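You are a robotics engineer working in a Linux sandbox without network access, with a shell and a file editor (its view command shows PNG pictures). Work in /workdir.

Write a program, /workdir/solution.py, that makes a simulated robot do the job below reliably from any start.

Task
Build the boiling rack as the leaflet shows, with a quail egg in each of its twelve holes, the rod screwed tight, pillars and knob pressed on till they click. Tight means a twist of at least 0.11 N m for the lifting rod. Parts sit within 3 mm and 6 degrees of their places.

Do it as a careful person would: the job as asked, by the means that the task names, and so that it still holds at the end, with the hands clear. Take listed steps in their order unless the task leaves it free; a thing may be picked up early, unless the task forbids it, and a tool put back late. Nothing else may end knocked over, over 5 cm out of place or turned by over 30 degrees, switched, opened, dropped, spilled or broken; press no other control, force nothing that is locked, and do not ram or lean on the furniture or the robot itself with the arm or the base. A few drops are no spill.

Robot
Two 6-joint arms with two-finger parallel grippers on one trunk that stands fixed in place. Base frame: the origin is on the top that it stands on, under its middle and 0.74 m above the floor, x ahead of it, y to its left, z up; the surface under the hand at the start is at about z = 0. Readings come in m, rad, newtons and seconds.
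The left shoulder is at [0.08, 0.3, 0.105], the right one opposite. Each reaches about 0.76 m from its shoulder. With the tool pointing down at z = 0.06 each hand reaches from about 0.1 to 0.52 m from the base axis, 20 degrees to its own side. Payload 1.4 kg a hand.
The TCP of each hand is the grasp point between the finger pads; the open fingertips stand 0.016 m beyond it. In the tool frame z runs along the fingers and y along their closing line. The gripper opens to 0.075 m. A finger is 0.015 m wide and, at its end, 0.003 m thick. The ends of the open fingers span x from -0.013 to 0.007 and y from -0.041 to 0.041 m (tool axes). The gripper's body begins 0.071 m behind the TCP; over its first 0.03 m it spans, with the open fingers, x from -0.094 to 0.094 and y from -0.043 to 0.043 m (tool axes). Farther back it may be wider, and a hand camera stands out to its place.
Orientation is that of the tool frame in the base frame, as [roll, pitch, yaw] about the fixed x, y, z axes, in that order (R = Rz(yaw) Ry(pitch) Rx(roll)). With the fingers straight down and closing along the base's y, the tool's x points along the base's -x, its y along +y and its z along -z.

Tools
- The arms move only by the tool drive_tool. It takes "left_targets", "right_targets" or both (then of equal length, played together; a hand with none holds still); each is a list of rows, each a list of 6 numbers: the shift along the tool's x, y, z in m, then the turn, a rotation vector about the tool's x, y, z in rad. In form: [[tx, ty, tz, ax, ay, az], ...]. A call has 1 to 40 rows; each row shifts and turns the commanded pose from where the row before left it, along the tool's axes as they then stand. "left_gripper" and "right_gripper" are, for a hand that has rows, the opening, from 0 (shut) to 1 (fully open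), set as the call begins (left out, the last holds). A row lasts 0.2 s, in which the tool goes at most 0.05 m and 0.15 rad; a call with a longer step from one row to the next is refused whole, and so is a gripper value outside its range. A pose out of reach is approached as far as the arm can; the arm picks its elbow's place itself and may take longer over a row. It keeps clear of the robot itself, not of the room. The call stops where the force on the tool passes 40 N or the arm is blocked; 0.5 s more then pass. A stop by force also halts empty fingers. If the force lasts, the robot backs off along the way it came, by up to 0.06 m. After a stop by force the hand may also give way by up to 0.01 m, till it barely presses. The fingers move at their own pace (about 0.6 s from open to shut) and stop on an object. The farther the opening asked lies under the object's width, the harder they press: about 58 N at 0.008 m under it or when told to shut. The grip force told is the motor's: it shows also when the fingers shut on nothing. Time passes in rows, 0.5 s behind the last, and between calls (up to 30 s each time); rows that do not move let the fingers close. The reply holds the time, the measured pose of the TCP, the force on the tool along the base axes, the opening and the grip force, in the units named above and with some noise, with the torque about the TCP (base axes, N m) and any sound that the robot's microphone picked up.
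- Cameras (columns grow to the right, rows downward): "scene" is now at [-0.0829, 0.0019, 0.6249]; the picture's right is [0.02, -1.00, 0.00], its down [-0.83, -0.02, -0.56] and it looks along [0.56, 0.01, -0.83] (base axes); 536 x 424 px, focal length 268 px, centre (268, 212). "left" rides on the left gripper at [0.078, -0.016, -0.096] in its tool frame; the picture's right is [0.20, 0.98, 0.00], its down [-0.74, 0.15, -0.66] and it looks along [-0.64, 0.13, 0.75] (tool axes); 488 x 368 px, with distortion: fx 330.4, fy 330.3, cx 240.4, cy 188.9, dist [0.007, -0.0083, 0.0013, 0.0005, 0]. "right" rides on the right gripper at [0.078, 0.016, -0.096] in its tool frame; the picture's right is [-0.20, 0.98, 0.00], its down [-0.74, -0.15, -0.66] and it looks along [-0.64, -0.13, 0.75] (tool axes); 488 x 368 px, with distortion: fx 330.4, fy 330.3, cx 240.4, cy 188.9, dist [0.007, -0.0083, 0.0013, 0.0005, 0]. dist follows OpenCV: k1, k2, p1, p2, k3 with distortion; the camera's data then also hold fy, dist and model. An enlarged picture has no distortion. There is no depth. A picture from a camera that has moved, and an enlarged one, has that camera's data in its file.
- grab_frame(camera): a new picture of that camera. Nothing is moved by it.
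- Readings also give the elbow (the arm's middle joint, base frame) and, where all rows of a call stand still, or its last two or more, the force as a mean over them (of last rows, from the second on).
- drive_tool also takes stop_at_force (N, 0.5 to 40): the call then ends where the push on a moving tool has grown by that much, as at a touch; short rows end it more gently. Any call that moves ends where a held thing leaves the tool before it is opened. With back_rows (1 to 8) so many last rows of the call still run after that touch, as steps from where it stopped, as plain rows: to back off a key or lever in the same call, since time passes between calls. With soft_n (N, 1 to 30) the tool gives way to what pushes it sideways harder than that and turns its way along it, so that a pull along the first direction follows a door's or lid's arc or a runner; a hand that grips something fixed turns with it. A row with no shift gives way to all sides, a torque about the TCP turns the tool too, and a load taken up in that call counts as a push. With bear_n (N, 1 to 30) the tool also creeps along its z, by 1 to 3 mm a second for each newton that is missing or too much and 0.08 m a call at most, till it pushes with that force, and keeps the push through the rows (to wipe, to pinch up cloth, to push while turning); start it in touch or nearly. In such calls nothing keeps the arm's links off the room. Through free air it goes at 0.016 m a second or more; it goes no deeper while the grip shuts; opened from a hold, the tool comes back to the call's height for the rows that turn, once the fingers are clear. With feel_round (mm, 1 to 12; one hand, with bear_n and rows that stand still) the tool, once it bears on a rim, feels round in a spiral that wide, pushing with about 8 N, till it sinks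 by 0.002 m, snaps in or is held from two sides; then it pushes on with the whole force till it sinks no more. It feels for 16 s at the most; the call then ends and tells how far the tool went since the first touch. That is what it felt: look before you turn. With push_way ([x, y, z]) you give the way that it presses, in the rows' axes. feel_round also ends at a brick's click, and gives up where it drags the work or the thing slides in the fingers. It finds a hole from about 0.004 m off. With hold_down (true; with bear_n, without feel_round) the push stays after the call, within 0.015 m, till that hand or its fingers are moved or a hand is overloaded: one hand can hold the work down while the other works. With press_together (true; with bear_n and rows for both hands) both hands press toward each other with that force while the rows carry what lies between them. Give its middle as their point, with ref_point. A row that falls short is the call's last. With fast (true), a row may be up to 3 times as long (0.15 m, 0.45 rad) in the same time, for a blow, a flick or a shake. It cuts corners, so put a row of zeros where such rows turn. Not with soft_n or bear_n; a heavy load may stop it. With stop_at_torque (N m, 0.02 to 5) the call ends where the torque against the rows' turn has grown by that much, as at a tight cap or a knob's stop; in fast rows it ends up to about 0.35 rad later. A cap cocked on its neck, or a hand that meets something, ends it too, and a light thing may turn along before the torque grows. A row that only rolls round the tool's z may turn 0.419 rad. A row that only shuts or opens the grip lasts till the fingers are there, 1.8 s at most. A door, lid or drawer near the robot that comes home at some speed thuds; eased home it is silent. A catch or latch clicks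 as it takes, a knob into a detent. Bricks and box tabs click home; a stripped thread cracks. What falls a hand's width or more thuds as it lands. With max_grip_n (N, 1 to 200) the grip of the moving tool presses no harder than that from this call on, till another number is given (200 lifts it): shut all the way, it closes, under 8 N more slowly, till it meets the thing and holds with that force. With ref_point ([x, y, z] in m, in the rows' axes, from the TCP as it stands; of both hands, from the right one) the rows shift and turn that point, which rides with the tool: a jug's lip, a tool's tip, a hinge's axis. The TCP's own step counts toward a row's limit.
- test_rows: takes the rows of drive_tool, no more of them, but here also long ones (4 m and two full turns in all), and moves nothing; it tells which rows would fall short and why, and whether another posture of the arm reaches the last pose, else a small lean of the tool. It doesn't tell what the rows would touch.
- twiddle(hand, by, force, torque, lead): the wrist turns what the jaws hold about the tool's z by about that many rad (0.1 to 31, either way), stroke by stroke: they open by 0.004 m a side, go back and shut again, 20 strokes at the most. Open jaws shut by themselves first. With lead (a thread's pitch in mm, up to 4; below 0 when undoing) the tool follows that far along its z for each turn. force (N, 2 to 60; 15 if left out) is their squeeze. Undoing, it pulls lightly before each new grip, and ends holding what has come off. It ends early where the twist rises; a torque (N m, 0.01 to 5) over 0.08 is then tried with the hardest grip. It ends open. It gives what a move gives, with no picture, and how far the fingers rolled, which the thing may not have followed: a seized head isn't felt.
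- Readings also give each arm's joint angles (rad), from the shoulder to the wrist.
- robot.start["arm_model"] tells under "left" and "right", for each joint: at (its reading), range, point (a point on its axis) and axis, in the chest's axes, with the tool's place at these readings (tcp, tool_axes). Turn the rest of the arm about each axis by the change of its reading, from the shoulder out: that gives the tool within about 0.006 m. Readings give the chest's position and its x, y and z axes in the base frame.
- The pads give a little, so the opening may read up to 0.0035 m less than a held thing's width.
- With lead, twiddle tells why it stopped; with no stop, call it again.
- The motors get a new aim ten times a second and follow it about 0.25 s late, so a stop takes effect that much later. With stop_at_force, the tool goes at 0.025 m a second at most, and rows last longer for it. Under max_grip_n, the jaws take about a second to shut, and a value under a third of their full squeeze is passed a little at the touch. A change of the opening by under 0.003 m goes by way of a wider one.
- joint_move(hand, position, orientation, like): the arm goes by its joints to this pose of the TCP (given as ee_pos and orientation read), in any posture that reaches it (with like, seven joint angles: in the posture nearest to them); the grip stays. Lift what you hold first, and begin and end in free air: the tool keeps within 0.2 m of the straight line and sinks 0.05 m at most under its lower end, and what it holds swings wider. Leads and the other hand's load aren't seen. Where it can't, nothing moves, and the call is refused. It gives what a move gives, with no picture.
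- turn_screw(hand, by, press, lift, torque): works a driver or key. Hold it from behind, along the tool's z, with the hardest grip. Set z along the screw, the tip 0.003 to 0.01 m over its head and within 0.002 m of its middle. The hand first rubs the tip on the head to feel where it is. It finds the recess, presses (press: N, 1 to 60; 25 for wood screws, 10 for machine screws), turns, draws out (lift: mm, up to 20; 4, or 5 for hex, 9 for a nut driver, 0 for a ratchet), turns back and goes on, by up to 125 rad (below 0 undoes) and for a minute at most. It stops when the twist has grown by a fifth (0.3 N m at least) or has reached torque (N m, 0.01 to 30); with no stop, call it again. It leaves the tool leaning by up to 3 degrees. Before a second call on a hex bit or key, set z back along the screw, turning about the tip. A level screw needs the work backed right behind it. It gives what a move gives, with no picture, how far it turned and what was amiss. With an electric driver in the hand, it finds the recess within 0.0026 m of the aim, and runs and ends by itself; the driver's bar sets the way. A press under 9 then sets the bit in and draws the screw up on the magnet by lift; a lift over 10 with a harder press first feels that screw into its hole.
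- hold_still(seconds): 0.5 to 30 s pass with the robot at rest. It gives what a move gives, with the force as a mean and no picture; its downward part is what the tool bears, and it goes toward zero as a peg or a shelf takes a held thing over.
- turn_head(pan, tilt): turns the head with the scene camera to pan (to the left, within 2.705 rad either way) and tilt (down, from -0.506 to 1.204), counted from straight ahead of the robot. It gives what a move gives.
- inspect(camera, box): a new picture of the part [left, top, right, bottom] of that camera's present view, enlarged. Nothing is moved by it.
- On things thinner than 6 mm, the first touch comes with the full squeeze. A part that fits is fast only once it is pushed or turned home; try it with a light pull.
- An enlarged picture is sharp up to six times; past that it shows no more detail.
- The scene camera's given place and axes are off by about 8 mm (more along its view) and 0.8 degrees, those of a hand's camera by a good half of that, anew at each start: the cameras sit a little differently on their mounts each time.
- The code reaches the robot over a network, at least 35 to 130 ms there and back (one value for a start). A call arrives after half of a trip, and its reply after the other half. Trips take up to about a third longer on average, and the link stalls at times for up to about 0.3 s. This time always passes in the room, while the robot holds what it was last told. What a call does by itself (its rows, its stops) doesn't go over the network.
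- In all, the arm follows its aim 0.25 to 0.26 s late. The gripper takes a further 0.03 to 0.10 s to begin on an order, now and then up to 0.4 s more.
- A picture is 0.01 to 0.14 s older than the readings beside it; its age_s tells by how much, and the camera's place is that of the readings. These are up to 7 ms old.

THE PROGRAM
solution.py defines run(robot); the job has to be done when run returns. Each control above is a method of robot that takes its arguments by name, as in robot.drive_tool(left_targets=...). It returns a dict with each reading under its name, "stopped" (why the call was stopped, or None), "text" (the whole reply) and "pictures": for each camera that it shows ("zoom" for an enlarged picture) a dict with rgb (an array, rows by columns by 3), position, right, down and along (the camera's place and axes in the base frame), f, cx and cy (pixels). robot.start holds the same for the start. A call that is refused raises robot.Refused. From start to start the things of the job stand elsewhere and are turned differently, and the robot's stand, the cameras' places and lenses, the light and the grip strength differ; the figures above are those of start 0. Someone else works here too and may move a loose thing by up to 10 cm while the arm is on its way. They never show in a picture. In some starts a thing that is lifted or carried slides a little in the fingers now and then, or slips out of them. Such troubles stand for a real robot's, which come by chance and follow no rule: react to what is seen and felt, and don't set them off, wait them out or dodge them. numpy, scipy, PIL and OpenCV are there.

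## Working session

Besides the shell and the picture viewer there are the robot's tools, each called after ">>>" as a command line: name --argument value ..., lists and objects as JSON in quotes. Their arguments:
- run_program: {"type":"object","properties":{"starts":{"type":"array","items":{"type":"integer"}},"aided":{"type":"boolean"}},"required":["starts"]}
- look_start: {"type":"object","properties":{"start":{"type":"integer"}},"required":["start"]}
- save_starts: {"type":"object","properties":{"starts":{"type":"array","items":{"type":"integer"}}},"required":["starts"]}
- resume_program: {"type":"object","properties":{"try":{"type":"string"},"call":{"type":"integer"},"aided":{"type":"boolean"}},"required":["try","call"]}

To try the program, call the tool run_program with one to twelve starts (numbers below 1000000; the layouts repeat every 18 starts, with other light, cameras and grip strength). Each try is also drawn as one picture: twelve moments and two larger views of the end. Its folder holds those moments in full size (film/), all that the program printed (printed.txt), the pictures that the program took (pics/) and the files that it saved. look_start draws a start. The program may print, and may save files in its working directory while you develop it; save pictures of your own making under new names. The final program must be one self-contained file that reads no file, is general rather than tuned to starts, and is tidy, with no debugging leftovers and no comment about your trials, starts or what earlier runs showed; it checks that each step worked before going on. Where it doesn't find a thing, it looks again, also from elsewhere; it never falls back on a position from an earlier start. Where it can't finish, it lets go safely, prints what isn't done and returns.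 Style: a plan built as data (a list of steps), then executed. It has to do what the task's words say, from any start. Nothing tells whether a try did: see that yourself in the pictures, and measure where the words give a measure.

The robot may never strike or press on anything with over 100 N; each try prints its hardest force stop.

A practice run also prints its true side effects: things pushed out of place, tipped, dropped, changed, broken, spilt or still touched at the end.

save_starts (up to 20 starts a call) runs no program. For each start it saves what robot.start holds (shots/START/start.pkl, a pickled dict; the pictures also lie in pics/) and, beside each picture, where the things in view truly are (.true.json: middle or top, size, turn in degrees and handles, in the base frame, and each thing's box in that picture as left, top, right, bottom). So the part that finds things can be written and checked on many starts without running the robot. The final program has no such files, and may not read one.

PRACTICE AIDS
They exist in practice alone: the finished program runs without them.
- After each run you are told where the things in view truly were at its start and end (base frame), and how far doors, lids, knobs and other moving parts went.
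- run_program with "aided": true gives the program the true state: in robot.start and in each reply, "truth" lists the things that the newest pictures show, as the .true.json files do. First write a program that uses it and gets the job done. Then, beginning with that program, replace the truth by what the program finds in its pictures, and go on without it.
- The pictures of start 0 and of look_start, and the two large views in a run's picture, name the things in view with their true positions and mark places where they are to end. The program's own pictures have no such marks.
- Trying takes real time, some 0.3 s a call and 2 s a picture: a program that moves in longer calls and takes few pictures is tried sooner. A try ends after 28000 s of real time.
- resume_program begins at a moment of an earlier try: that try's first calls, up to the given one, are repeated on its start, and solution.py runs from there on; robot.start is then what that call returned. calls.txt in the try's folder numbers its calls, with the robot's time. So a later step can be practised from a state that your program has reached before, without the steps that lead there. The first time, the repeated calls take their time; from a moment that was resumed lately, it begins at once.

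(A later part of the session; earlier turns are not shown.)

```bash
cd /workdir && ls src exp tools runs && wc -l src/*
```

```text
exp:
e1.py
e2.py
e3.py
e4.py
e5.py
e6.py
e7.py
lib0.py

runs:
002_start0
003_start0
004_start0
004_start1
004_start14
004_start3
005_start0
005_start1
005_start3
005_start6
005_start7
006_start0
006_start5
007_start0
008_start0
009_start1
009_start11
009_start14
009_start16
009_start3
009_start5
010_start0
011_start0

src:
10_geometry.py
20_shapes.py
30_vision.py
40_arm.py
50_room.py
60_moves.py
70_hands.py

tools:
build.sh
data0.py
dev.py
embed.py
fit0.py
kin0.py
logwrap.py
mont.py
refine.py
   87 src/10_geometry.py
  151 src/20_shapes.py
  226 src/30_vision.py
  229 src/40_arm.py
  220 src/50_room.py
  108 src/60_moves.py
  152 src/70_hands.py
 1173 total
```

```bash
cd /workdir && cat src/10_geometry.py src/20_shapes.py
```

```text
"""Builds the quail egg boiling rack: pillars, six eggs, upper tier, rod, six eggs, knob.

The hole pattern of the rack's plates serves as a gauge. It levels the head camera, calibrates both
arms, and tells where a hand is while it sets a part in. Lengths are in metres, poses are 4x4 matrices.
"""
from functools import cached_property

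import cv2
import numpy as np
from numpy.linalg import inv, norm
from scipy.ndimage import median_filter
from scipy.optimize import least_squares, linear_sum_assignment
from scipy.spatial import cKDTree
from scipy.spatial.transform import Rotation

MM = 0.001
DEG = np.pi / 180
UP = np.array([0.0, 0.0, 1.0])


class Trouble(Exception):
    """A step did not work this time."""


# ---------------------------------------------------------------- geometry

def rot(vector):
    return cv2.Rodrigues(np.array(vector, float))[0]


def rotvec(matrix):
    return Rotation.from_matrix(matrix).as_rotvec()


def pose(shift=(0, 0, 0), turn=(0, 0, 0)):
    T = np.eye(4)
    T[:3, :3], T[:3, 3] = rot(turn), shift
    return T


def apply(T, points):
    return np.asarray(points) @ T[:3, :3].T + T[:3, 3]


def moved(T, shift=(0, 0, 0), turn=(0, 0, 0)):
    """T shifted, and turned about its own origin, along the outer frame's axes."""
    out = T.copy()
    out[:3, :3] = rot(turn) @ T[:3, :3]
    out[:3, 3] += shift
    return out


def between(A, B):
    """The shift and turn that take pose A to pose B."""
    return np.r_[B[:3, 3] - A[:3, 3], rotvec(B[:3, :3] @ A[:3, :3].T)]


def unit(v):
    return v / np.maximum(norm(v, axis=-1, keepdims=True), 1e-12)


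def ring(radius, angles, z=0.0):
    return np.stack(np.broadcast_arrays(radius * np.cos(angles), radius * np.sin(angles), z), -1)


def around(count):
    return np.arange(count) * 2 * np.pi / count


def heading(v):
    return np.arctan2(v[1], v[0])


def tilt(T):
    return np.arccos(np.clip(T[2, 2], -1, 1))


def along(origin, axis):
    """A pose at origin whose z points along axis."""
    swing = np.cross(UP, axis) + [1e-9, 0, 0]
    return pose(origin, unit(swing) * np.arctan2(norm(swing), axis[2]))


def levelled(T, z):
    return pose([T[0, 3], T[1, 3], z], UP * heading(T[:, 0]))


# ---------------------------------------------------------------- the shapes of the parts

class Turned:
    """A solid of revolution about z, given as (radius, height) corners in mm from the foot up."""

    def __init__(self, name, profile):
        self.name = name
        self.r, self.z = np.array(profile, float).T * MM
        self.height, self.radius = self.z[-1], self.r.max()

    def radius_at(self, z):
        return np.interp(z, self.z + np.arange(len(self.z)) * 1e-9, self.r)

    def contains(self, points, margin=0.0):
        z = points[..., 2]
        return ((z > self.z[0] - margin) & (z < self.height + margin)
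                & (np.hypot(points[..., 0], points[..., 1]) < self.radius_at(z) + margin))

    def edges(self, eye, step):
        """Points on the outline and on the creases as seen from eye, and the edges' directions there."""
        points, ways = [], []
        for r0, z0, r1, z1 in zip(self.r, self.z, self.r[1:], self.z[1:]):
            if z1 - z0 < 1e-6:
                continue
            cosine = (r0 + (r1 - r0) / (z1 - z0) * (eye[2] - z0)) / max(np.hypot(*eye[:2]), 1e-9)
            count = int((z1 - z0) / step)
            for side in (-1, 1) if abs(cosine) < 1 and count else ():
                angle = heading(eye) + side * np.arccos(cosine)
                low, high = ring(r0, angle, z0), ring(r1, angle, z1)
                points.append(low + np.outer((np.arange(count) + 0.5) / count, high - low))
                ways.append(np.tile(unit(high - low), (count, 1)))
        for r, z in zip(self.r, self.z):
            angles = around(int(2 * np.pi * r / step) + 1)
            points.append(ring(r, angles, z))
            ways.append(ring(1, angles + np.pi / 2))
        points, ways = np.vstack(points), np.vstack(ways)
        seen = ~self.contains(sight_lines(points, eye, 0.7 * MM, 60), -0.1 * MM).any(1)
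        return points[seen], ways[seen]

    @cached_property
    def cloud(self):
        levels = np.linspace(self.z[0], self.height, int((self.height - self.z[0]) / (6 * MM)) + 2)
        return np.vstack([ring(self.radius_at(z), around(10), z) for z in levels])


class Egg(Turned):
    """An egg on its blunt end: a sphere drawn out to two half ellipsoids."""

    def __init__(self, name, radius, below, above):
        self.size = np.array([radius, below, above]) * MM
        latitude = np.linspace(-np.pi / 2, np.pi / 2, 25)
        outline = self.drawn_out(np.c_[np.cos(latitude), 0 * latitude, np.sin(latitude)])
        super().__init__(name, outline[:, [0, 2]] / MM)

    def half_axes(self, sphere):
        radius, below, above = self.size
        return np.where(sphere[:, 2:] < 0, [radius, radius, below], [radius, radius, above])

    def drawn_out(self, sphere):
        return sphere * self.half_axes(sphere) + UP * self.size[1]

    def edges(self, eye, step):
        sight = eye - UP * self.size[1]
        frame = along([0, 0, 0], unit(sight))
        sphere = apply(frame, ring(1, around(int(2 * np.pi * self.radius / step))))
        for _ in range(4):
            toward = sight / self.half_axes(sphere)
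            sphere = unit(sphere - toward * ((np.sum(sphere * toward, 1) - 1) / np.sum(toward ** 2, 1))[:, None])
        points = self.drawn_out(sphere)
        return points, unit(np.roll(points, -1, 0) - np.roll(points, 1, 0))


class Plate:
    """A perforated disc of the rack, with its origin in the middle of its upper face."""
    radius, thickness, height = 78 * MM, 3 * MM, 0.0

    def __init__(self, name, more_holes, bosses):
        self.name, self.bosses = name, bosses
        six = around(6)
        drains = np.vstack([ring(26 * MM, six + 30 * DEG), ring(69 * MM, six - 9 * DEG), ring(69 * MM, six + 9 * DEG)])
        self.holes = [(p, 10.5 * MM) for p in EGG_HOLES] + [(p, 2.75 * MM) for p in drains] + more_holes

    def contains(self, points, margin=0.0):
        z = points[..., 2]
        inside = (z < 0) & (z > -self.thickness - margin) & (norm(points[..., :2], axis=-1) < self.radius + margin)
        for place, boss in self.bosses:
            inside |= boss.contains(points - place, margin)
        return inside

    def edges(self, eye, step):
        """Points on the rims of the holes and of the disc; seen from above, the metal lies right of each way."""
        points, ways = [], []
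        for centre, radius in self.holes + [(np.zeros(3), -self.radius)]:
            angles = around(60 if radius < 0 else max(10, int(2 * np.pi * radius / max(step, 2 * MM))))
            points.append(centre + ring(radius, angles))
            ways.append(ring(1, angles + np.pi / 2))
        points, ways = np.vstack(points), np.vstack(ways)
        seen = ~self.contains(sight_lines(points, eye, 2 * MM, 25), 0.5 * MM).any(1)
        return points[seen], ways[seen]

    @cached_property
    def cloud(self):
        disc = [ring(r, around(int(r / (1.3 * MM))), z) for r in np.linspace(13 * MM, self.radius, 6)
                for z in (0, -self.thickness)]
        return np.vstack(disc + [place + boss.cloud for place, boss in self.bosses])


def sight_lines(points, eye, step, count):
    """For each point, count samples on its way toward the eye."""
    return points[:, None] + unit(eye - points)[:, None] * (np.arange(1, count + 1) * step)[:, None]


def hand_distance(points, width, side):
    """Roughly how far points in the tool frame are from the fingers, the gripper's body and its camera."""
    x, y, z = np.moveaxis(points, -1, 0) / MM
    levels = [-70, -55, -40, -20, -5, 16]
    back = np.interp(z, levels, [-97, -97, -58, -38, -25, -4])
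    inner = np.interp(z, levels, [5, 4.5, 3.5, 2.3, 1.2, 0]) + width / MM / 2
    outer = np.interp(z, levels, [30, 30, 24, 15, 9, 3]) + width / MM / 2

    def outside(*gaps):
        gaps = np.array(gaps)
        return norm(np.maximum(gaps, 0), axis=0) + np.minimum(gaps.max(0), 0)

    finger = outside(np.maximum(x - 6.5, 0.7 * (back - x)), np.maximum(inner - abs(y), abs(y) - outer),
                     abs(z + 27) - 43)
    body = outside(abs(x + 44) - 52, abs(y) - 45, abs(z + 80) - 15)
    wrist = outside(np.hypot(x + 44, y) - 40, abs(z + 150) - 55)
    bar = outside(abs(x - 30) - 55, abs(y + 10 * side) - 16, abs(z + 122) - 18)
    camera = norm([x - 87, y + 18 * side, z + 107], axis=0) - 23
    return np.min([finger, body, wrist, bar, camera], 0) * MM


EGG_HOLES = ring(48 * MM, around(6))
PEG_PLACES = ring(68 * MM, around(3) + 90 * DEG)
PEG = Turned("peg", [(3, 0), (3, 9), (2, 10)])
STUD = Turned("stud", [(3, 0), (3, 15), (2, 16)])
HUB = Turned("hub", [(12, 0), (12, 16.7)])
BASE = Plate("base", [], [(place, PEG) for place in PEG_PLACES] + [(np.zeros(3), STUD)])
TIER = Plate("upper tier", [(place, 3.9 * MM) for place in PEG_PLACES], [(np.zeros(3), HUB)])
PILLAR = Turned("pillar", [(7, 0), (7, 11), (7, 46), (3, 46), (3, 55), (2, 56)])
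ROD = Turned("rod", [(6.5, 0), (6.5, 19), (6.5, 66), (12, 66), (12, 82), (5, 82), (5, 115), (3, 115), (3, 124), (2, 125)])
KNOB = Turned("knob", [(11, 0), (11, 14), (16, 14), (16, 23), (12, 26)])
EGG = Egg("egg", 13.5, 15, 19)
CUP = Turned("cup", [(19, -6), (15, 8)])  # of the egg holder, from its egg's foot

BASE_TOP = 15 * MM  # heights over the table
BOARD_TOP = 8 * MM
EGG_IN_CUP = 6 * MM
```

```bash
cd /workdir && cat src/30_vision.py
```

```text
# ---------------------------------------------------------------- pictures

class View:
    """A picture, and the pose T of its camera in the room."""

    def __init__(self, picture, T=None):
        self.rgb = picture["rgb"]
        self.size = np.array(self.rgb.shape[1::-1])
        self.focal = np.array([picture["f"], picture.get("fy", picture["f"])])
        self.centre = np.array([picture["cx"], picture["cy"]]) - 0.5
        self.distortion = picture.get("dist", [0] * 5)
        self.told = pose(picture["position"], rotvec(np.c_[picture["right"], picture["down"], picture["along"]]))
        self.T = self.told if T is None else T

    @property
    def eye(self):
        return self.T[:3, 3]

    def project(self, points):
        local = (np.asarray(points) - self.eye) @ self.T[:3, :3]
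        x, y = np.moveaxis(np.clip(local[..., :2] / np.maximum(local[..., 2:], 1e-3), -1.5, 1.5), -1, 0)
        k1, k2, p1, p2, k3 = self.distortion
        r2 = x * x + y * y
        gain = 1 + r2 * (k1 + r2 * (k2 + r2 * k3))
        bent = [x * gain + 2 * p1 * x * y + p2 * (r2 + 2 * x * x), y * gain + p1 * (r2 + 2 * y * y) + 2 * p2 * x * y]
        return np.stack(bent, -1) * self.focal + self.centre

    def on_level(self, pixels, z):
        """Where the rays of these pixels meet the level plane at height z."""
        flat = (np.asarray(pixels) - self.centre) / self.focal
        rays = np.concatenate([flat, np.ones_like(flat[..., :1])], -1) @ self.T[:3, :3].T
        return self.eye + rays * (z - self.eye[2]) / np.minimum(rays[..., 2:], -1e-3)

    def shows(self, pixels, border=3):
        return np.all((pixels > border) & (pixels < self.size - 1 - border), -1)

    def scale(self, point):
        """Pixels a metre at this point."""
        return self.focal[0] / max((point - self.eye) @ self.T[:3, 2], 1e-3)

    @cached_property
    def smooth(self):
        return cv2.GaussianBlur(self.rgb.astype(np.float32), (0, 0), 0.7)

    @cached_property
    def blueness(self):
        return (self.smooth[..., 2] + 2) / (self.smooth[..., 0] + 4)

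    @cached_property
    def wood_blueness(self):
        wood = (self.blueness < 0.72) & (self.smooth[..., 0] > 50) & (self.smooth[..., 0] < 245)
        return float(np.median(self.blueness[wood])) if wood.sum() > 500 else 0.48

    @cached_property
    def wood(self):
        red, green = self.smooth[..., 0], self.smooth[..., 1]
        plain = (self.blueness < self.wood_blueness + 0.14) & (green > 0.5 * red) & (red > 35)
        return (plain | (red > 245) & (green > 170) & (self.blueness < 0.85)).astype(np.float32)

    @cached_property
    def greyness(self):
        """Near zero on wood in any light, high on metal."""
        return self.smooth[..., 2] - self.wood_blueness * self.smooth[..., 0]

    @cached_property
    def edge_maps(self):
        """For eight directions: how clearly each pixel lies on a sharp edge across that direction."""
        fine = np.log(self.smooth + 25)
        fine -= cv2.GaussianBlur(fine, (0, 0), 2.5)
        gx, gy = cv2.Sobel(fine, -1, 1, 0) / 8, cv2.Sobel(fine, -1, 0, 1) / 8
        across = np.array([norm(gx * np.float32(np.cos(a)) + gy * np.float32(np.sin(a)), axis=-1)
                           for a in around(16)[:8]])
        lengthwise = np.roll(across, 4, 0)
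        return (across - lengthwise) / (across + lengthwise + 0.02)


def sample(image, pixels):
    pixels = np.asarray(pixels, np.float32)
    grid = pixels.reshape(-1, pixels.shape[-2], 2)
    found = cv2.remap(image, grid[..., 0], grid[..., 1], cv2.INTER_CUBIC, borderMode=cv2.BORDER_REPLICATE)
    return found.reshape(pixels.shape[:-1] + image.shape[2:])


class Outline:
    """The edges of a shape that a view shows, given things that may hide them."""

    def __init__(self, view, shape, T, covers=(), spacing=3):
        self.view, self.shape = view, shape
        points, ways = shape.edges(apply(inv(T), view.eye), max(spacing / view.scale(T[:3, 3]), 0.5 * MM))
        seen = view.shows(view.project(apply(T, points)))
        lines = sight_lines(apply(T, points), view.eye, 2 * MM, 110) if covers else None
        for cover in covers:
            seen[seen] &= ~cover(lines[seen]).any(1)
        self.points, self.ways = points[seen], ways[seen]

    def pixels(self, T):
        return self.view.project(apply(T, self.points))

    def normals(self, T):
        way = unit(self.view.project(apply(T, self.points + 1e-4 * self.ways)) - self.pixels(T))
        return np.c_[-way[:, 1], way[:, 0]]

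    def directions(self, T):
        return np.round(heading(self.normals(T).T) / np.pi * 8).astype(int) % 8

    def score(self, T, shifts):
        """How well the picture's edges agree with the outline, for each of these shifts of the shape."""
        middle = apply(T, self.points.mean(0))
        offsets = self.view.project(middle + shifts) - self.view.project(middle)
        at = np.clip(np.round(self.pixels(T) + offsets[:, None]).astype(int), 0, self.view.size - 1)
        return self.view.edge_maps[self.directions(T), at[..., 1], at[..., 0]].mean(1)

    def search(self, T, reach):
        """The picture's edge next to each point: its pixel, the normal and a weight."""
        pixels, normals = self.pixels(T), self.normals(T)
        steps = np.arange(-reach - 1, reach + 1.01, 0.5)
        line = pixels[:, None] + steps[:, None] * normals[:, None]
        if isinstance(self.shape, Plate):
            profile = sample(self.view.greyness, line)
            slope = (profile[:, 2:] - profile[:, :-2]) / 8
        else:
            aside = (normals[:, ::-1] * [1, -1])[:, None]
            profile = sum(sample(self.view.smooth, line + k * aside) for k in (-1, 0, 1)) / 3
            slope = norm(profile[:, 2:] - profile[:, :-2], axis=-1) / 8
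        steps = steps[2:-2]
        before, here, after = slope[:, :-2], slope[:, 1:-1], slope[:, 2:]
        peaks = np.where((here >= before) & (here >= after) & (here > 0.25), here, 0)
        best = np.arange(len(pixels)), np.argmax(np.sqrt(peaks) * (1 - 0.6 * (steps / reach) ** 2), 1)
        bend = np.minimum(before[best] - 2 * here[best] + after[best], -1e-6)
        offset = steps[best[1]] + 0.25 * np.clip((before[best] - after[best]) / bend, -1, 1)
        return pixels + normals * offset[:, None], normals, np.minimum(peaks[best], 1)


class Fit:
    """Lays a shape's edges on those of one or more views.

    slack gives how far the pose may lie from the expected one: three shifts and three turns, in the
    room's axes. T is the fitted pose, share the part of the edges that was found, count their number.
    """

    def __init__(self, views, shape, T, slack, covers=(), reach=2 * MM, expected=None):
        self.T, self.share, self.count = T, 0.0, 0
        self.outlines = [o for o in (Outline(v, shape, T, covers) for v in views) if len(o.points) > 8]
        if not self.outlines:
            return
        expected = T if expected is None else expected
        prior = np.r_[1 / np.maximum(slack, 1e-6) ** 2, 30]
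        swell = 0.0
        for part in (1, 0.7, 0.45, 0.25, 0, 0):
            reaches = [max(2, round(part * reach * o.view.scale(self.T[:3, 3]))) for o in self.outlines]
            found = [o.search(self.T, r) for o, r in zip(self.outlines, reaches)]
            targets, normals, strength = (np.concatenate(each) for each in zip(*found))
            width = np.repeat(reaches, [len(o.points) for o in self.outlines]) / 4
            for _ in range(4):
                error = np.sum((targets - self.pixels(self.T)) * normals, 1) - swell
                slopes = np.c_[self.slopes(normals), np.full(len(error), float(isinstance(shape, Plate)))]
                weight = strength / (1 + (error / width) ** 2) ** 2
                self.information = slopes.T @ (slopes * weight[:, None]) + np.diag(prior)
                pull = slopes.T @ (weight * error) - prior * np.r_[between(expected, self.T), swell]
                step = np.linalg.solve(self.information, pull)
                self.T, swell = moved(self.T, step[:3], step[3:6]), swell + step[6]
        self.matched = (strength > 0) & (abs(error) < 0.8)
        self.count, self.share = int(self.matched.sum()), float(self.matched.mean())

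    def pixels(self, T):
        return np.vstack([outline.pixels(T) for outline in self.outlines])

    def agreement(self):
        return float(np.mean([outline.score(self.T, np.zeros((1, 3))) for outline in self.outlines] or [0]))

    def slopes(self, normals):
        here = self.pixels(self.T)
        return np.transpose([np.sum((self.pixels(moved(self.T, d[:3], d[3:])) - here) * normals, 1) / 1e-5
                             for d in np.eye(6) * 1e-5])


def slack(across=0.0, up=0.0, tip=0.0, spin=0.0):
    return np.array([across, across, up, tip, tip, spin])


def grid(span, step, first=(1, 0, 0), second=(0, 1, 0)):
    ticks = np.arange(-round(span / step), round(span / step) + 1) * step
    return (ticks[None, :, None] * np.array(first) + ticks[:, None, None] * np.array(second))


def best_shift(views, shape, T, shifts, covers=()):
    """The pose, among these shifts of T, at which the shape's outline agrees best with the views."""
    shifts = shifts.reshape(-1, 3)
    outlines = [o for o in (Outline(v, shape, T, covers) for v in views) if len(o.points) > 8]
    if not outlines:
        return T
    return moved(T, shifts[np.argmax(sum(o.score(T, shifts) for o in outlines))])


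def plate_guesses(view, T, span, scales=(1.0,), count=1):
    """Poses within span of T, in its plane, at which the view shows a disc with six egg holes."""
    cell, half = 2 * MM, 50
    plan = sample(np.sqrt(np.maximum(view.greyness, 0) + 10), view.project(apply(T, grid(span + half * cell, cell))))

    def band(image):
        return cv2.GaussianBlur(image, (0, 0), 1) - cv2.GaussianBlur(image, (0, 0), 4)

    plan, found = band(plan), []
    for scale in scales:
        for angle in np.arange(-30, 30, 5) * DEG:
            cells = apply(pose(turn=-UP * angle), grid(half * cell, cell)) / scale
            metal = (norm(cells, axis=-1) < Plate.radius) & (norm(cells[:, :, None] - EGG_HOLES, axis=-1).min(-1) > 10.5 * MM)
            match = cv2.matchTemplate(plan, band(metal.astype(np.float32)), cv2.TM_CCORR_NORMED)
            for _ in range(count):
                _, value, _, at = cv2.minMaxLoc(match)
                cv2.circle(match, at, half, 0, -1)
                guess = T @ pose([*(np.array(at) - len(match) // 2) * cell, 0], UP * angle)
                guess[:3, 3] = view.eye + (guess[:3, 3] - view.eye) / scale
                found.append((value, guess))
    return distinct(found, 0.1)[:count]


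def distinct(scored, gap):
    """Of (score, pose) pairs, the poses from the best down that keep this gap from every better one."""
    kept = []
    for _, T in sorted(scored, key=lambda pair: -pair[0]):
        if all(norm(T[:3, 3] - other[:3, 3]) > gap for other in kept):
            kept.append(T)
    return kept
```

```bash
cd /workdir && cat src/40_arm.py
```

```text
# ---------------------------------------------------------------- the arms

JOINTS = [0, 1, 3, 4, 5, 6]
PARKED = np.array([-0.2, -0.45, 1.6, 1.4, 1.57, 0.0])
TRAIL = 1.5 * MM  # how far friction leaves the tool short of its aim
SHIVER = [ring(r, 2.1 * k, 1.2 * r * (-1) ** k) for k, r in enumerate(np.linspace(3 * MM, 0.6 * MM, 7))]
FULL_OPENING = 75 * MM
FINGERTIP = np.array([6.0, 0.0, 15.5]) * MM  # the corner that the hand's camera sees


def tool_pose(point, yaw, lean, pinch=(0, 0, 0)):
    """The tool with its camera facing along yaw, its fingers leaning that way, and pinch (tool frame) at point."""
    return pose(point, UP * yaw) @ pose(turn=[0, np.pi - lean, 0]) @ pose(-np.asarray(pinch, float))


class Arm:
    """One arm: its kinematics with the errors found by calibration, its camera and its moves."""

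    def __init__(self, robot, name):
        self.robot, self.name, self.side = robot, name, 1 if name == "left" else -1
        model, chest = robot.start["arm_model"][name], np.array(robot.start["chest position"])
        self.home, self.limits = np.array(model["at"])[JOINTS], np.array(model["range"])[JOINTS]
        self.points, self.axes = np.array(model["point"])[JOINTS] + chest, unit(np.array(model["axis"])[JOINTS])
        self.home_tool = pose(model["tcp"] + chest, rotvec(np.transpose(model["tool_axes"])))
        self.offsets, self.sag, self.shift, self.tip = np.zeros(6), np.zeros(6), np.zeros(3), np.zeros(3)
        self.reply, self.aim, self.opening = robot.start, self.home.copy(), FULL_OPENING
        self.mount = inv(self.told_pose()) @ View(robot.start["pictures"][name]).told
        self.load, self.sounds, self.darts = None, [], 0

    def read(self, what):
        return np.array(self.reply[f"{self.name}_{what}"])

    @property
    def joints(self):
        return self.read("joint angles")[JOINTS]

    @property
    def width(self):
        return float(self.read("width"))

    def told_pose(self):
        return pose(self.read("ee_pos"), Rotation.from_euler("xyz", self.read("orientation")).as_rotvec())

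    def chain(self, q):
        """The tool's pose and the Jacobian of an arm without errors."""
        R, t, axes, points = np.eye(3), np.zeros(3), np.empty((6, 3)), np.empty((6, 3))
        for i, (axis, point) in enumerate(zip(self.axes, self.points)):
            axes[i], points[i] = R @ axis, R @ point + t
            R = R @ rot(axis * (q[i] - self.home[i]))
            t = points[i] - R @ point
        T = np.eye(4)
        T[:3, :3], T[:3, 3] = R, t
        T = T @ self.home_tool
        return T, np.vstack([np.cross(axes, T[:3, 3] - points).T, axes.T])

    def bend(self, q):
        """How far the hand's weight bends each joint."""
        T, J = self.chain(q)
        return -self.sag * (J[2] + np.cross(J[3:].T, T[:3, :3] @ [-0.04, 0, -0.11])[:, 2])

    def pose_at(self, q):
        q = q + self.offsets
        T = self.chain(q + self.bend(q))[0]
        return moved(T, self.shift + T[:3, :3] @ self.tip)

    @property
    def T(self):
        return self.pose_at(self.joints)

    def jacobian(self, point):
        """How the joints shift and turn this point of the tool frame."""
        T, J = self.chain(self.joints + self.offsets)
        J[:3] += np.cross(J[3:].T, T[:3, :3] @ point).T
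        return J

    def solve(self, goal, margin=0.05):
        """The joint readings that put the tool at goal, or None if it is out of reach."""
        goal = moved(goal, -self.shift - goal[:3, :3] @ self.tip)
        swing = heading(apply(goal, [-0.044, 0, -0.165]) - self.points[0])
        roll = heading(rot(-UP * (swing + np.pi / 2)) @ goal[:3, 1])
        q = np.array([swing * self.axes[0, 2], 0.4, 1.5, 1.0, np.pi / 2, roll * np.sign(self.axes[5, 2])])
        for _ in range(16):
            T, J = self.chain(q)
            error = between(T, goal)
            if norm(error) < 2e-5:
                q = q - self.offsets - self.bend(q)
                return q if self.leeway(q) > margin else None
            step = J.T @ np.linalg.solve(J @ J.T + 1e-6 * np.eye(6), error)
            q = q + step * min(1, 0.6 / abs(step).max())
        return None

    def leeway(self, q):
        """The angle left before a joint meets its end."""
        both = np.array([q, q + self.offsets])
        return min((both - self.limits[:, 0]).min(), (self.limits[:, 1] - both).min())

    def solve_leaning(self, goal):
        """Like solve, but the tool may lean outward as far as it takes."""
        axis = unit(np.cross(goal[:3, 3] - self.points[0], UP))
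        options = (self.solve(moved(goal, turn=axis * lean * DEG), 0.02) for lean in range(0, 50, 4))
        return next((q for q in options if q is not None), None)

    def reach(self, point):
        return norm((point - self.points[0])[:2])

    def cover(self, T=None):
        """A test for points that lie in the hand."""
        into_tool, width = inv(self.T if T is None else T), self.width

        def inside(points):
            local = apply(into_tool, points)
            near = (norm(local, axis=-1) < 0.25) & (local[..., 0] < 0.01) & (local[..., 2] < 0.02)
            near[near] = hand_distance(local[near], width, self.side) < 1 * MM
            return near
        return inside

    def drive(self, path, stride=0.045, opening=None, **options):
        """Moves through these joint aims, with at least one row for each. Tells whether it got through."""
        rows, aim = [], self.aim
        for q in path:
            count = 1
            while True:
                poses = [self.chain(step)[0] for step in np.linspace(aim, q, count + 1)]
                steps = np.array([between(np.eye(4), inv(a) @ b) for a, b in zip(poses, poses[1:])])
                excess = max(norm(steps[:, :3], axis=1).max() / stride, norm(steps[:, 3:], axis=1).max() / 0.145)
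                if excess <= 1:
                    break
                count = max(count + 1, int(count * excess))
            rows, aim = rows + steps.tolist(), np.array(q, float)
        if opening is not None:
            self.opening = float(np.clip(opening, 0, FULL_OPENING))
            options[f"{self.name}_gripper"] = self.opening / FULL_OPENING
        for first in range(0, len(rows), 40):
            self.note(self.robot.drive_tool(**{f"{self.name}_targets": rows[first:first + 40]}, **options))
            if self.reply["stopped"] or "out of reach" in self.reply["text"]:
                self.aim = self.joints
                return False
        self.aim = aim
        return True

    def note(self, reply):
        self.reply = reply
        self.sounds += [str(reply["heard"])] if reply.get("heard") else []

    def rest(self, rows=1, **options):
        self.drive([self.aim] * rows, **options)

    def line(self, goal, start=None):
        """Joint aims along the straight line to goal."""
        start = self.pose_at(self.aim) if start is None else start
        change = between(start, goal)
        count = int(max(norm(change[:3]) / 0.015, norm(change[3:]) / 0.14)) + 1
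        path = [self.solve(moved(start, *np.split(change * part, 2)), 0.005) for part in np.arange(1, count + 1) / count]
        if any(q is None for q in path):
            raise Trouble(f"the {self.name} hand can't reach along its way")
        return path

    def glide(self, goal, stride=0.012, **options):
        """Goes straight to goal, aiming as much beyond it as the tool will trail."""
        way = goal[:3, 3] - self.T[:3, 3]
        return self.drive(self.line(moved(goal, unit(way) * min(TRAIL, norm(way))), self.T), stride, **options)

    def step(self, shift, **options):
        return self.drive(self.line(moved(self.pose_at(self.aim), shift)), **options)

    def nudge(self, shift):
        """A fine shift. To break the joints' friction, the aim darts past its place or circles in on it."""
        self.darts = 0 if norm(shift) > 1.6 * MM or self.darts > 2 else self.darts + 1
        goal = moved(self.pose_at(self.aim), 0.6 * shift) if self.darts else moved(self.T, shift)
        detours = [2 * MM * unit(shift)] if self.darts else SHIVER
        self.drive([self.line(moved(goal, d), goal)[-1] for d in [*detours, np.zeros(3)]])
        if not self.darts:
            self.aim = self.joints

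    def look(self, point=None, radius=0.0, T=None):
        """A picture from the hand's camera; with a point, an enlarged one of its surroundings."""
        camera = (self.T if T is None else T) @ self.mount
        if point is None:
            return View(self.robot.grab_frame(camera=self.name)["pictures"][self.name], camera)
        return enlarge(self.robot, self.name, View(self.robot.start["pictures"][self.name], camera), point, radius)

    def calibrate(self, sightings, pictures):
        """Fits the arm's errors to (joint readings, true camera pose) pairs. Returns the misfit of each."""
        self.mount = moved(self.mount, FINGERTIP - self.fingertips(pictures))
        mount = self.mount
        spread = np.r_[[0.05] * 6, [1e-4, 0.03, 0.05, 0.08, 0.08, 1e-4], [0.015] * 3, [0.01] * 3, [0.002] * 3]
        usual = np.r_[np.zeros(9), 0.1, 0.1, np.zeros(10)]
        play = np.array([2.2, 0.9, 0.9, 1.0, 1.6, 1.3]) * 1e-3
        whiten = []
        for q, _ in sightings:
            J = self.chain(q)[1] * play
            whiten.append(inv(np.linalg.cholesky(J @ J.T + np.diag(np.repeat([0.4 * MM, 0.08 * DEG], 3) ** 2))))

        def misfit(scaled):
            self.offsets, self.sag, self.shift, turn, self.tip = np.split(usual + scaled * spread, [6, 12, 15, 18])
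            self.mount = pose(FINGERTIP, turn) @ pose(-FINGERTIP) @ mount
            return np.array([W @ between(self.pose_at(q), camera @ inv(self.mount))
                             for W, (q, camera) in zip(whiten, sightings)])

        best = least_squares(lambda x: np.r_[misfit(x).ravel(), x], np.zeros(21), loss="soft_l1", f_scale=2.5).x
        return norm(misfit(best), axis=1)

    def fingertips(self, views):
        """Where the open fingers' tips show in the tool frame. The median of the views blurs all else away."""
        view = View(self.robot.start["pictures"][self.name], self.mount)
        image = np.percentile([v.smooth[..., 0] for v in views], 60, axis=0).astype(np.float32)
        spread = np.outer([-1, 1], [0, FULL_OPENING / 2 + 1 * MM, 0])
        tips = []
        for expected in view.project(FINGERTIP + spread):
            pixels = expected + grid(55, 0.25, (1, 0), (0, 1))
            patch = sample(image, pixels)
            dark = patch < (np.percentile(patch, 1) + np.percentile(patch, 55)) / 2
            _, labels = cv2.connectedComponents(dark.astype(np.uint8))
            finger = pixels[labels == np.bincount(labels[-1][dark[-1]]).argmax()]
            outward = unit(np.diff(view.project(FINGERTIP + spread), axis=0)[0])[::-1] * [1, -1]
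            extent = finger @ outward
            end = finger[extent > extent.max() - 2.5].mean(0)
            tips.append(end + outward * (extent.max() - end @ outward))
        return least_squares(lambda tip: (view.project(tip + spread) - tips).ravel(), FINGERTIP).x


def enlarge(robot, camera, view, point, radius):
    """An enlarged picture of what lies within radius of point, from the camera that has this view."""
    half = view.size / 2 * np.clip(2 * radius * view.scale(point) / view.size[1], 1 / 6, 0.95)
    middle = np.clip(view.project(point), half, view.size - half)
    box = np.round(np.r_[middle - half, middle + half]).astype(int).tolist()
    return View(robot.inspect(camera=camera, box=box)["pictures"]["zoom"], view.T)
```

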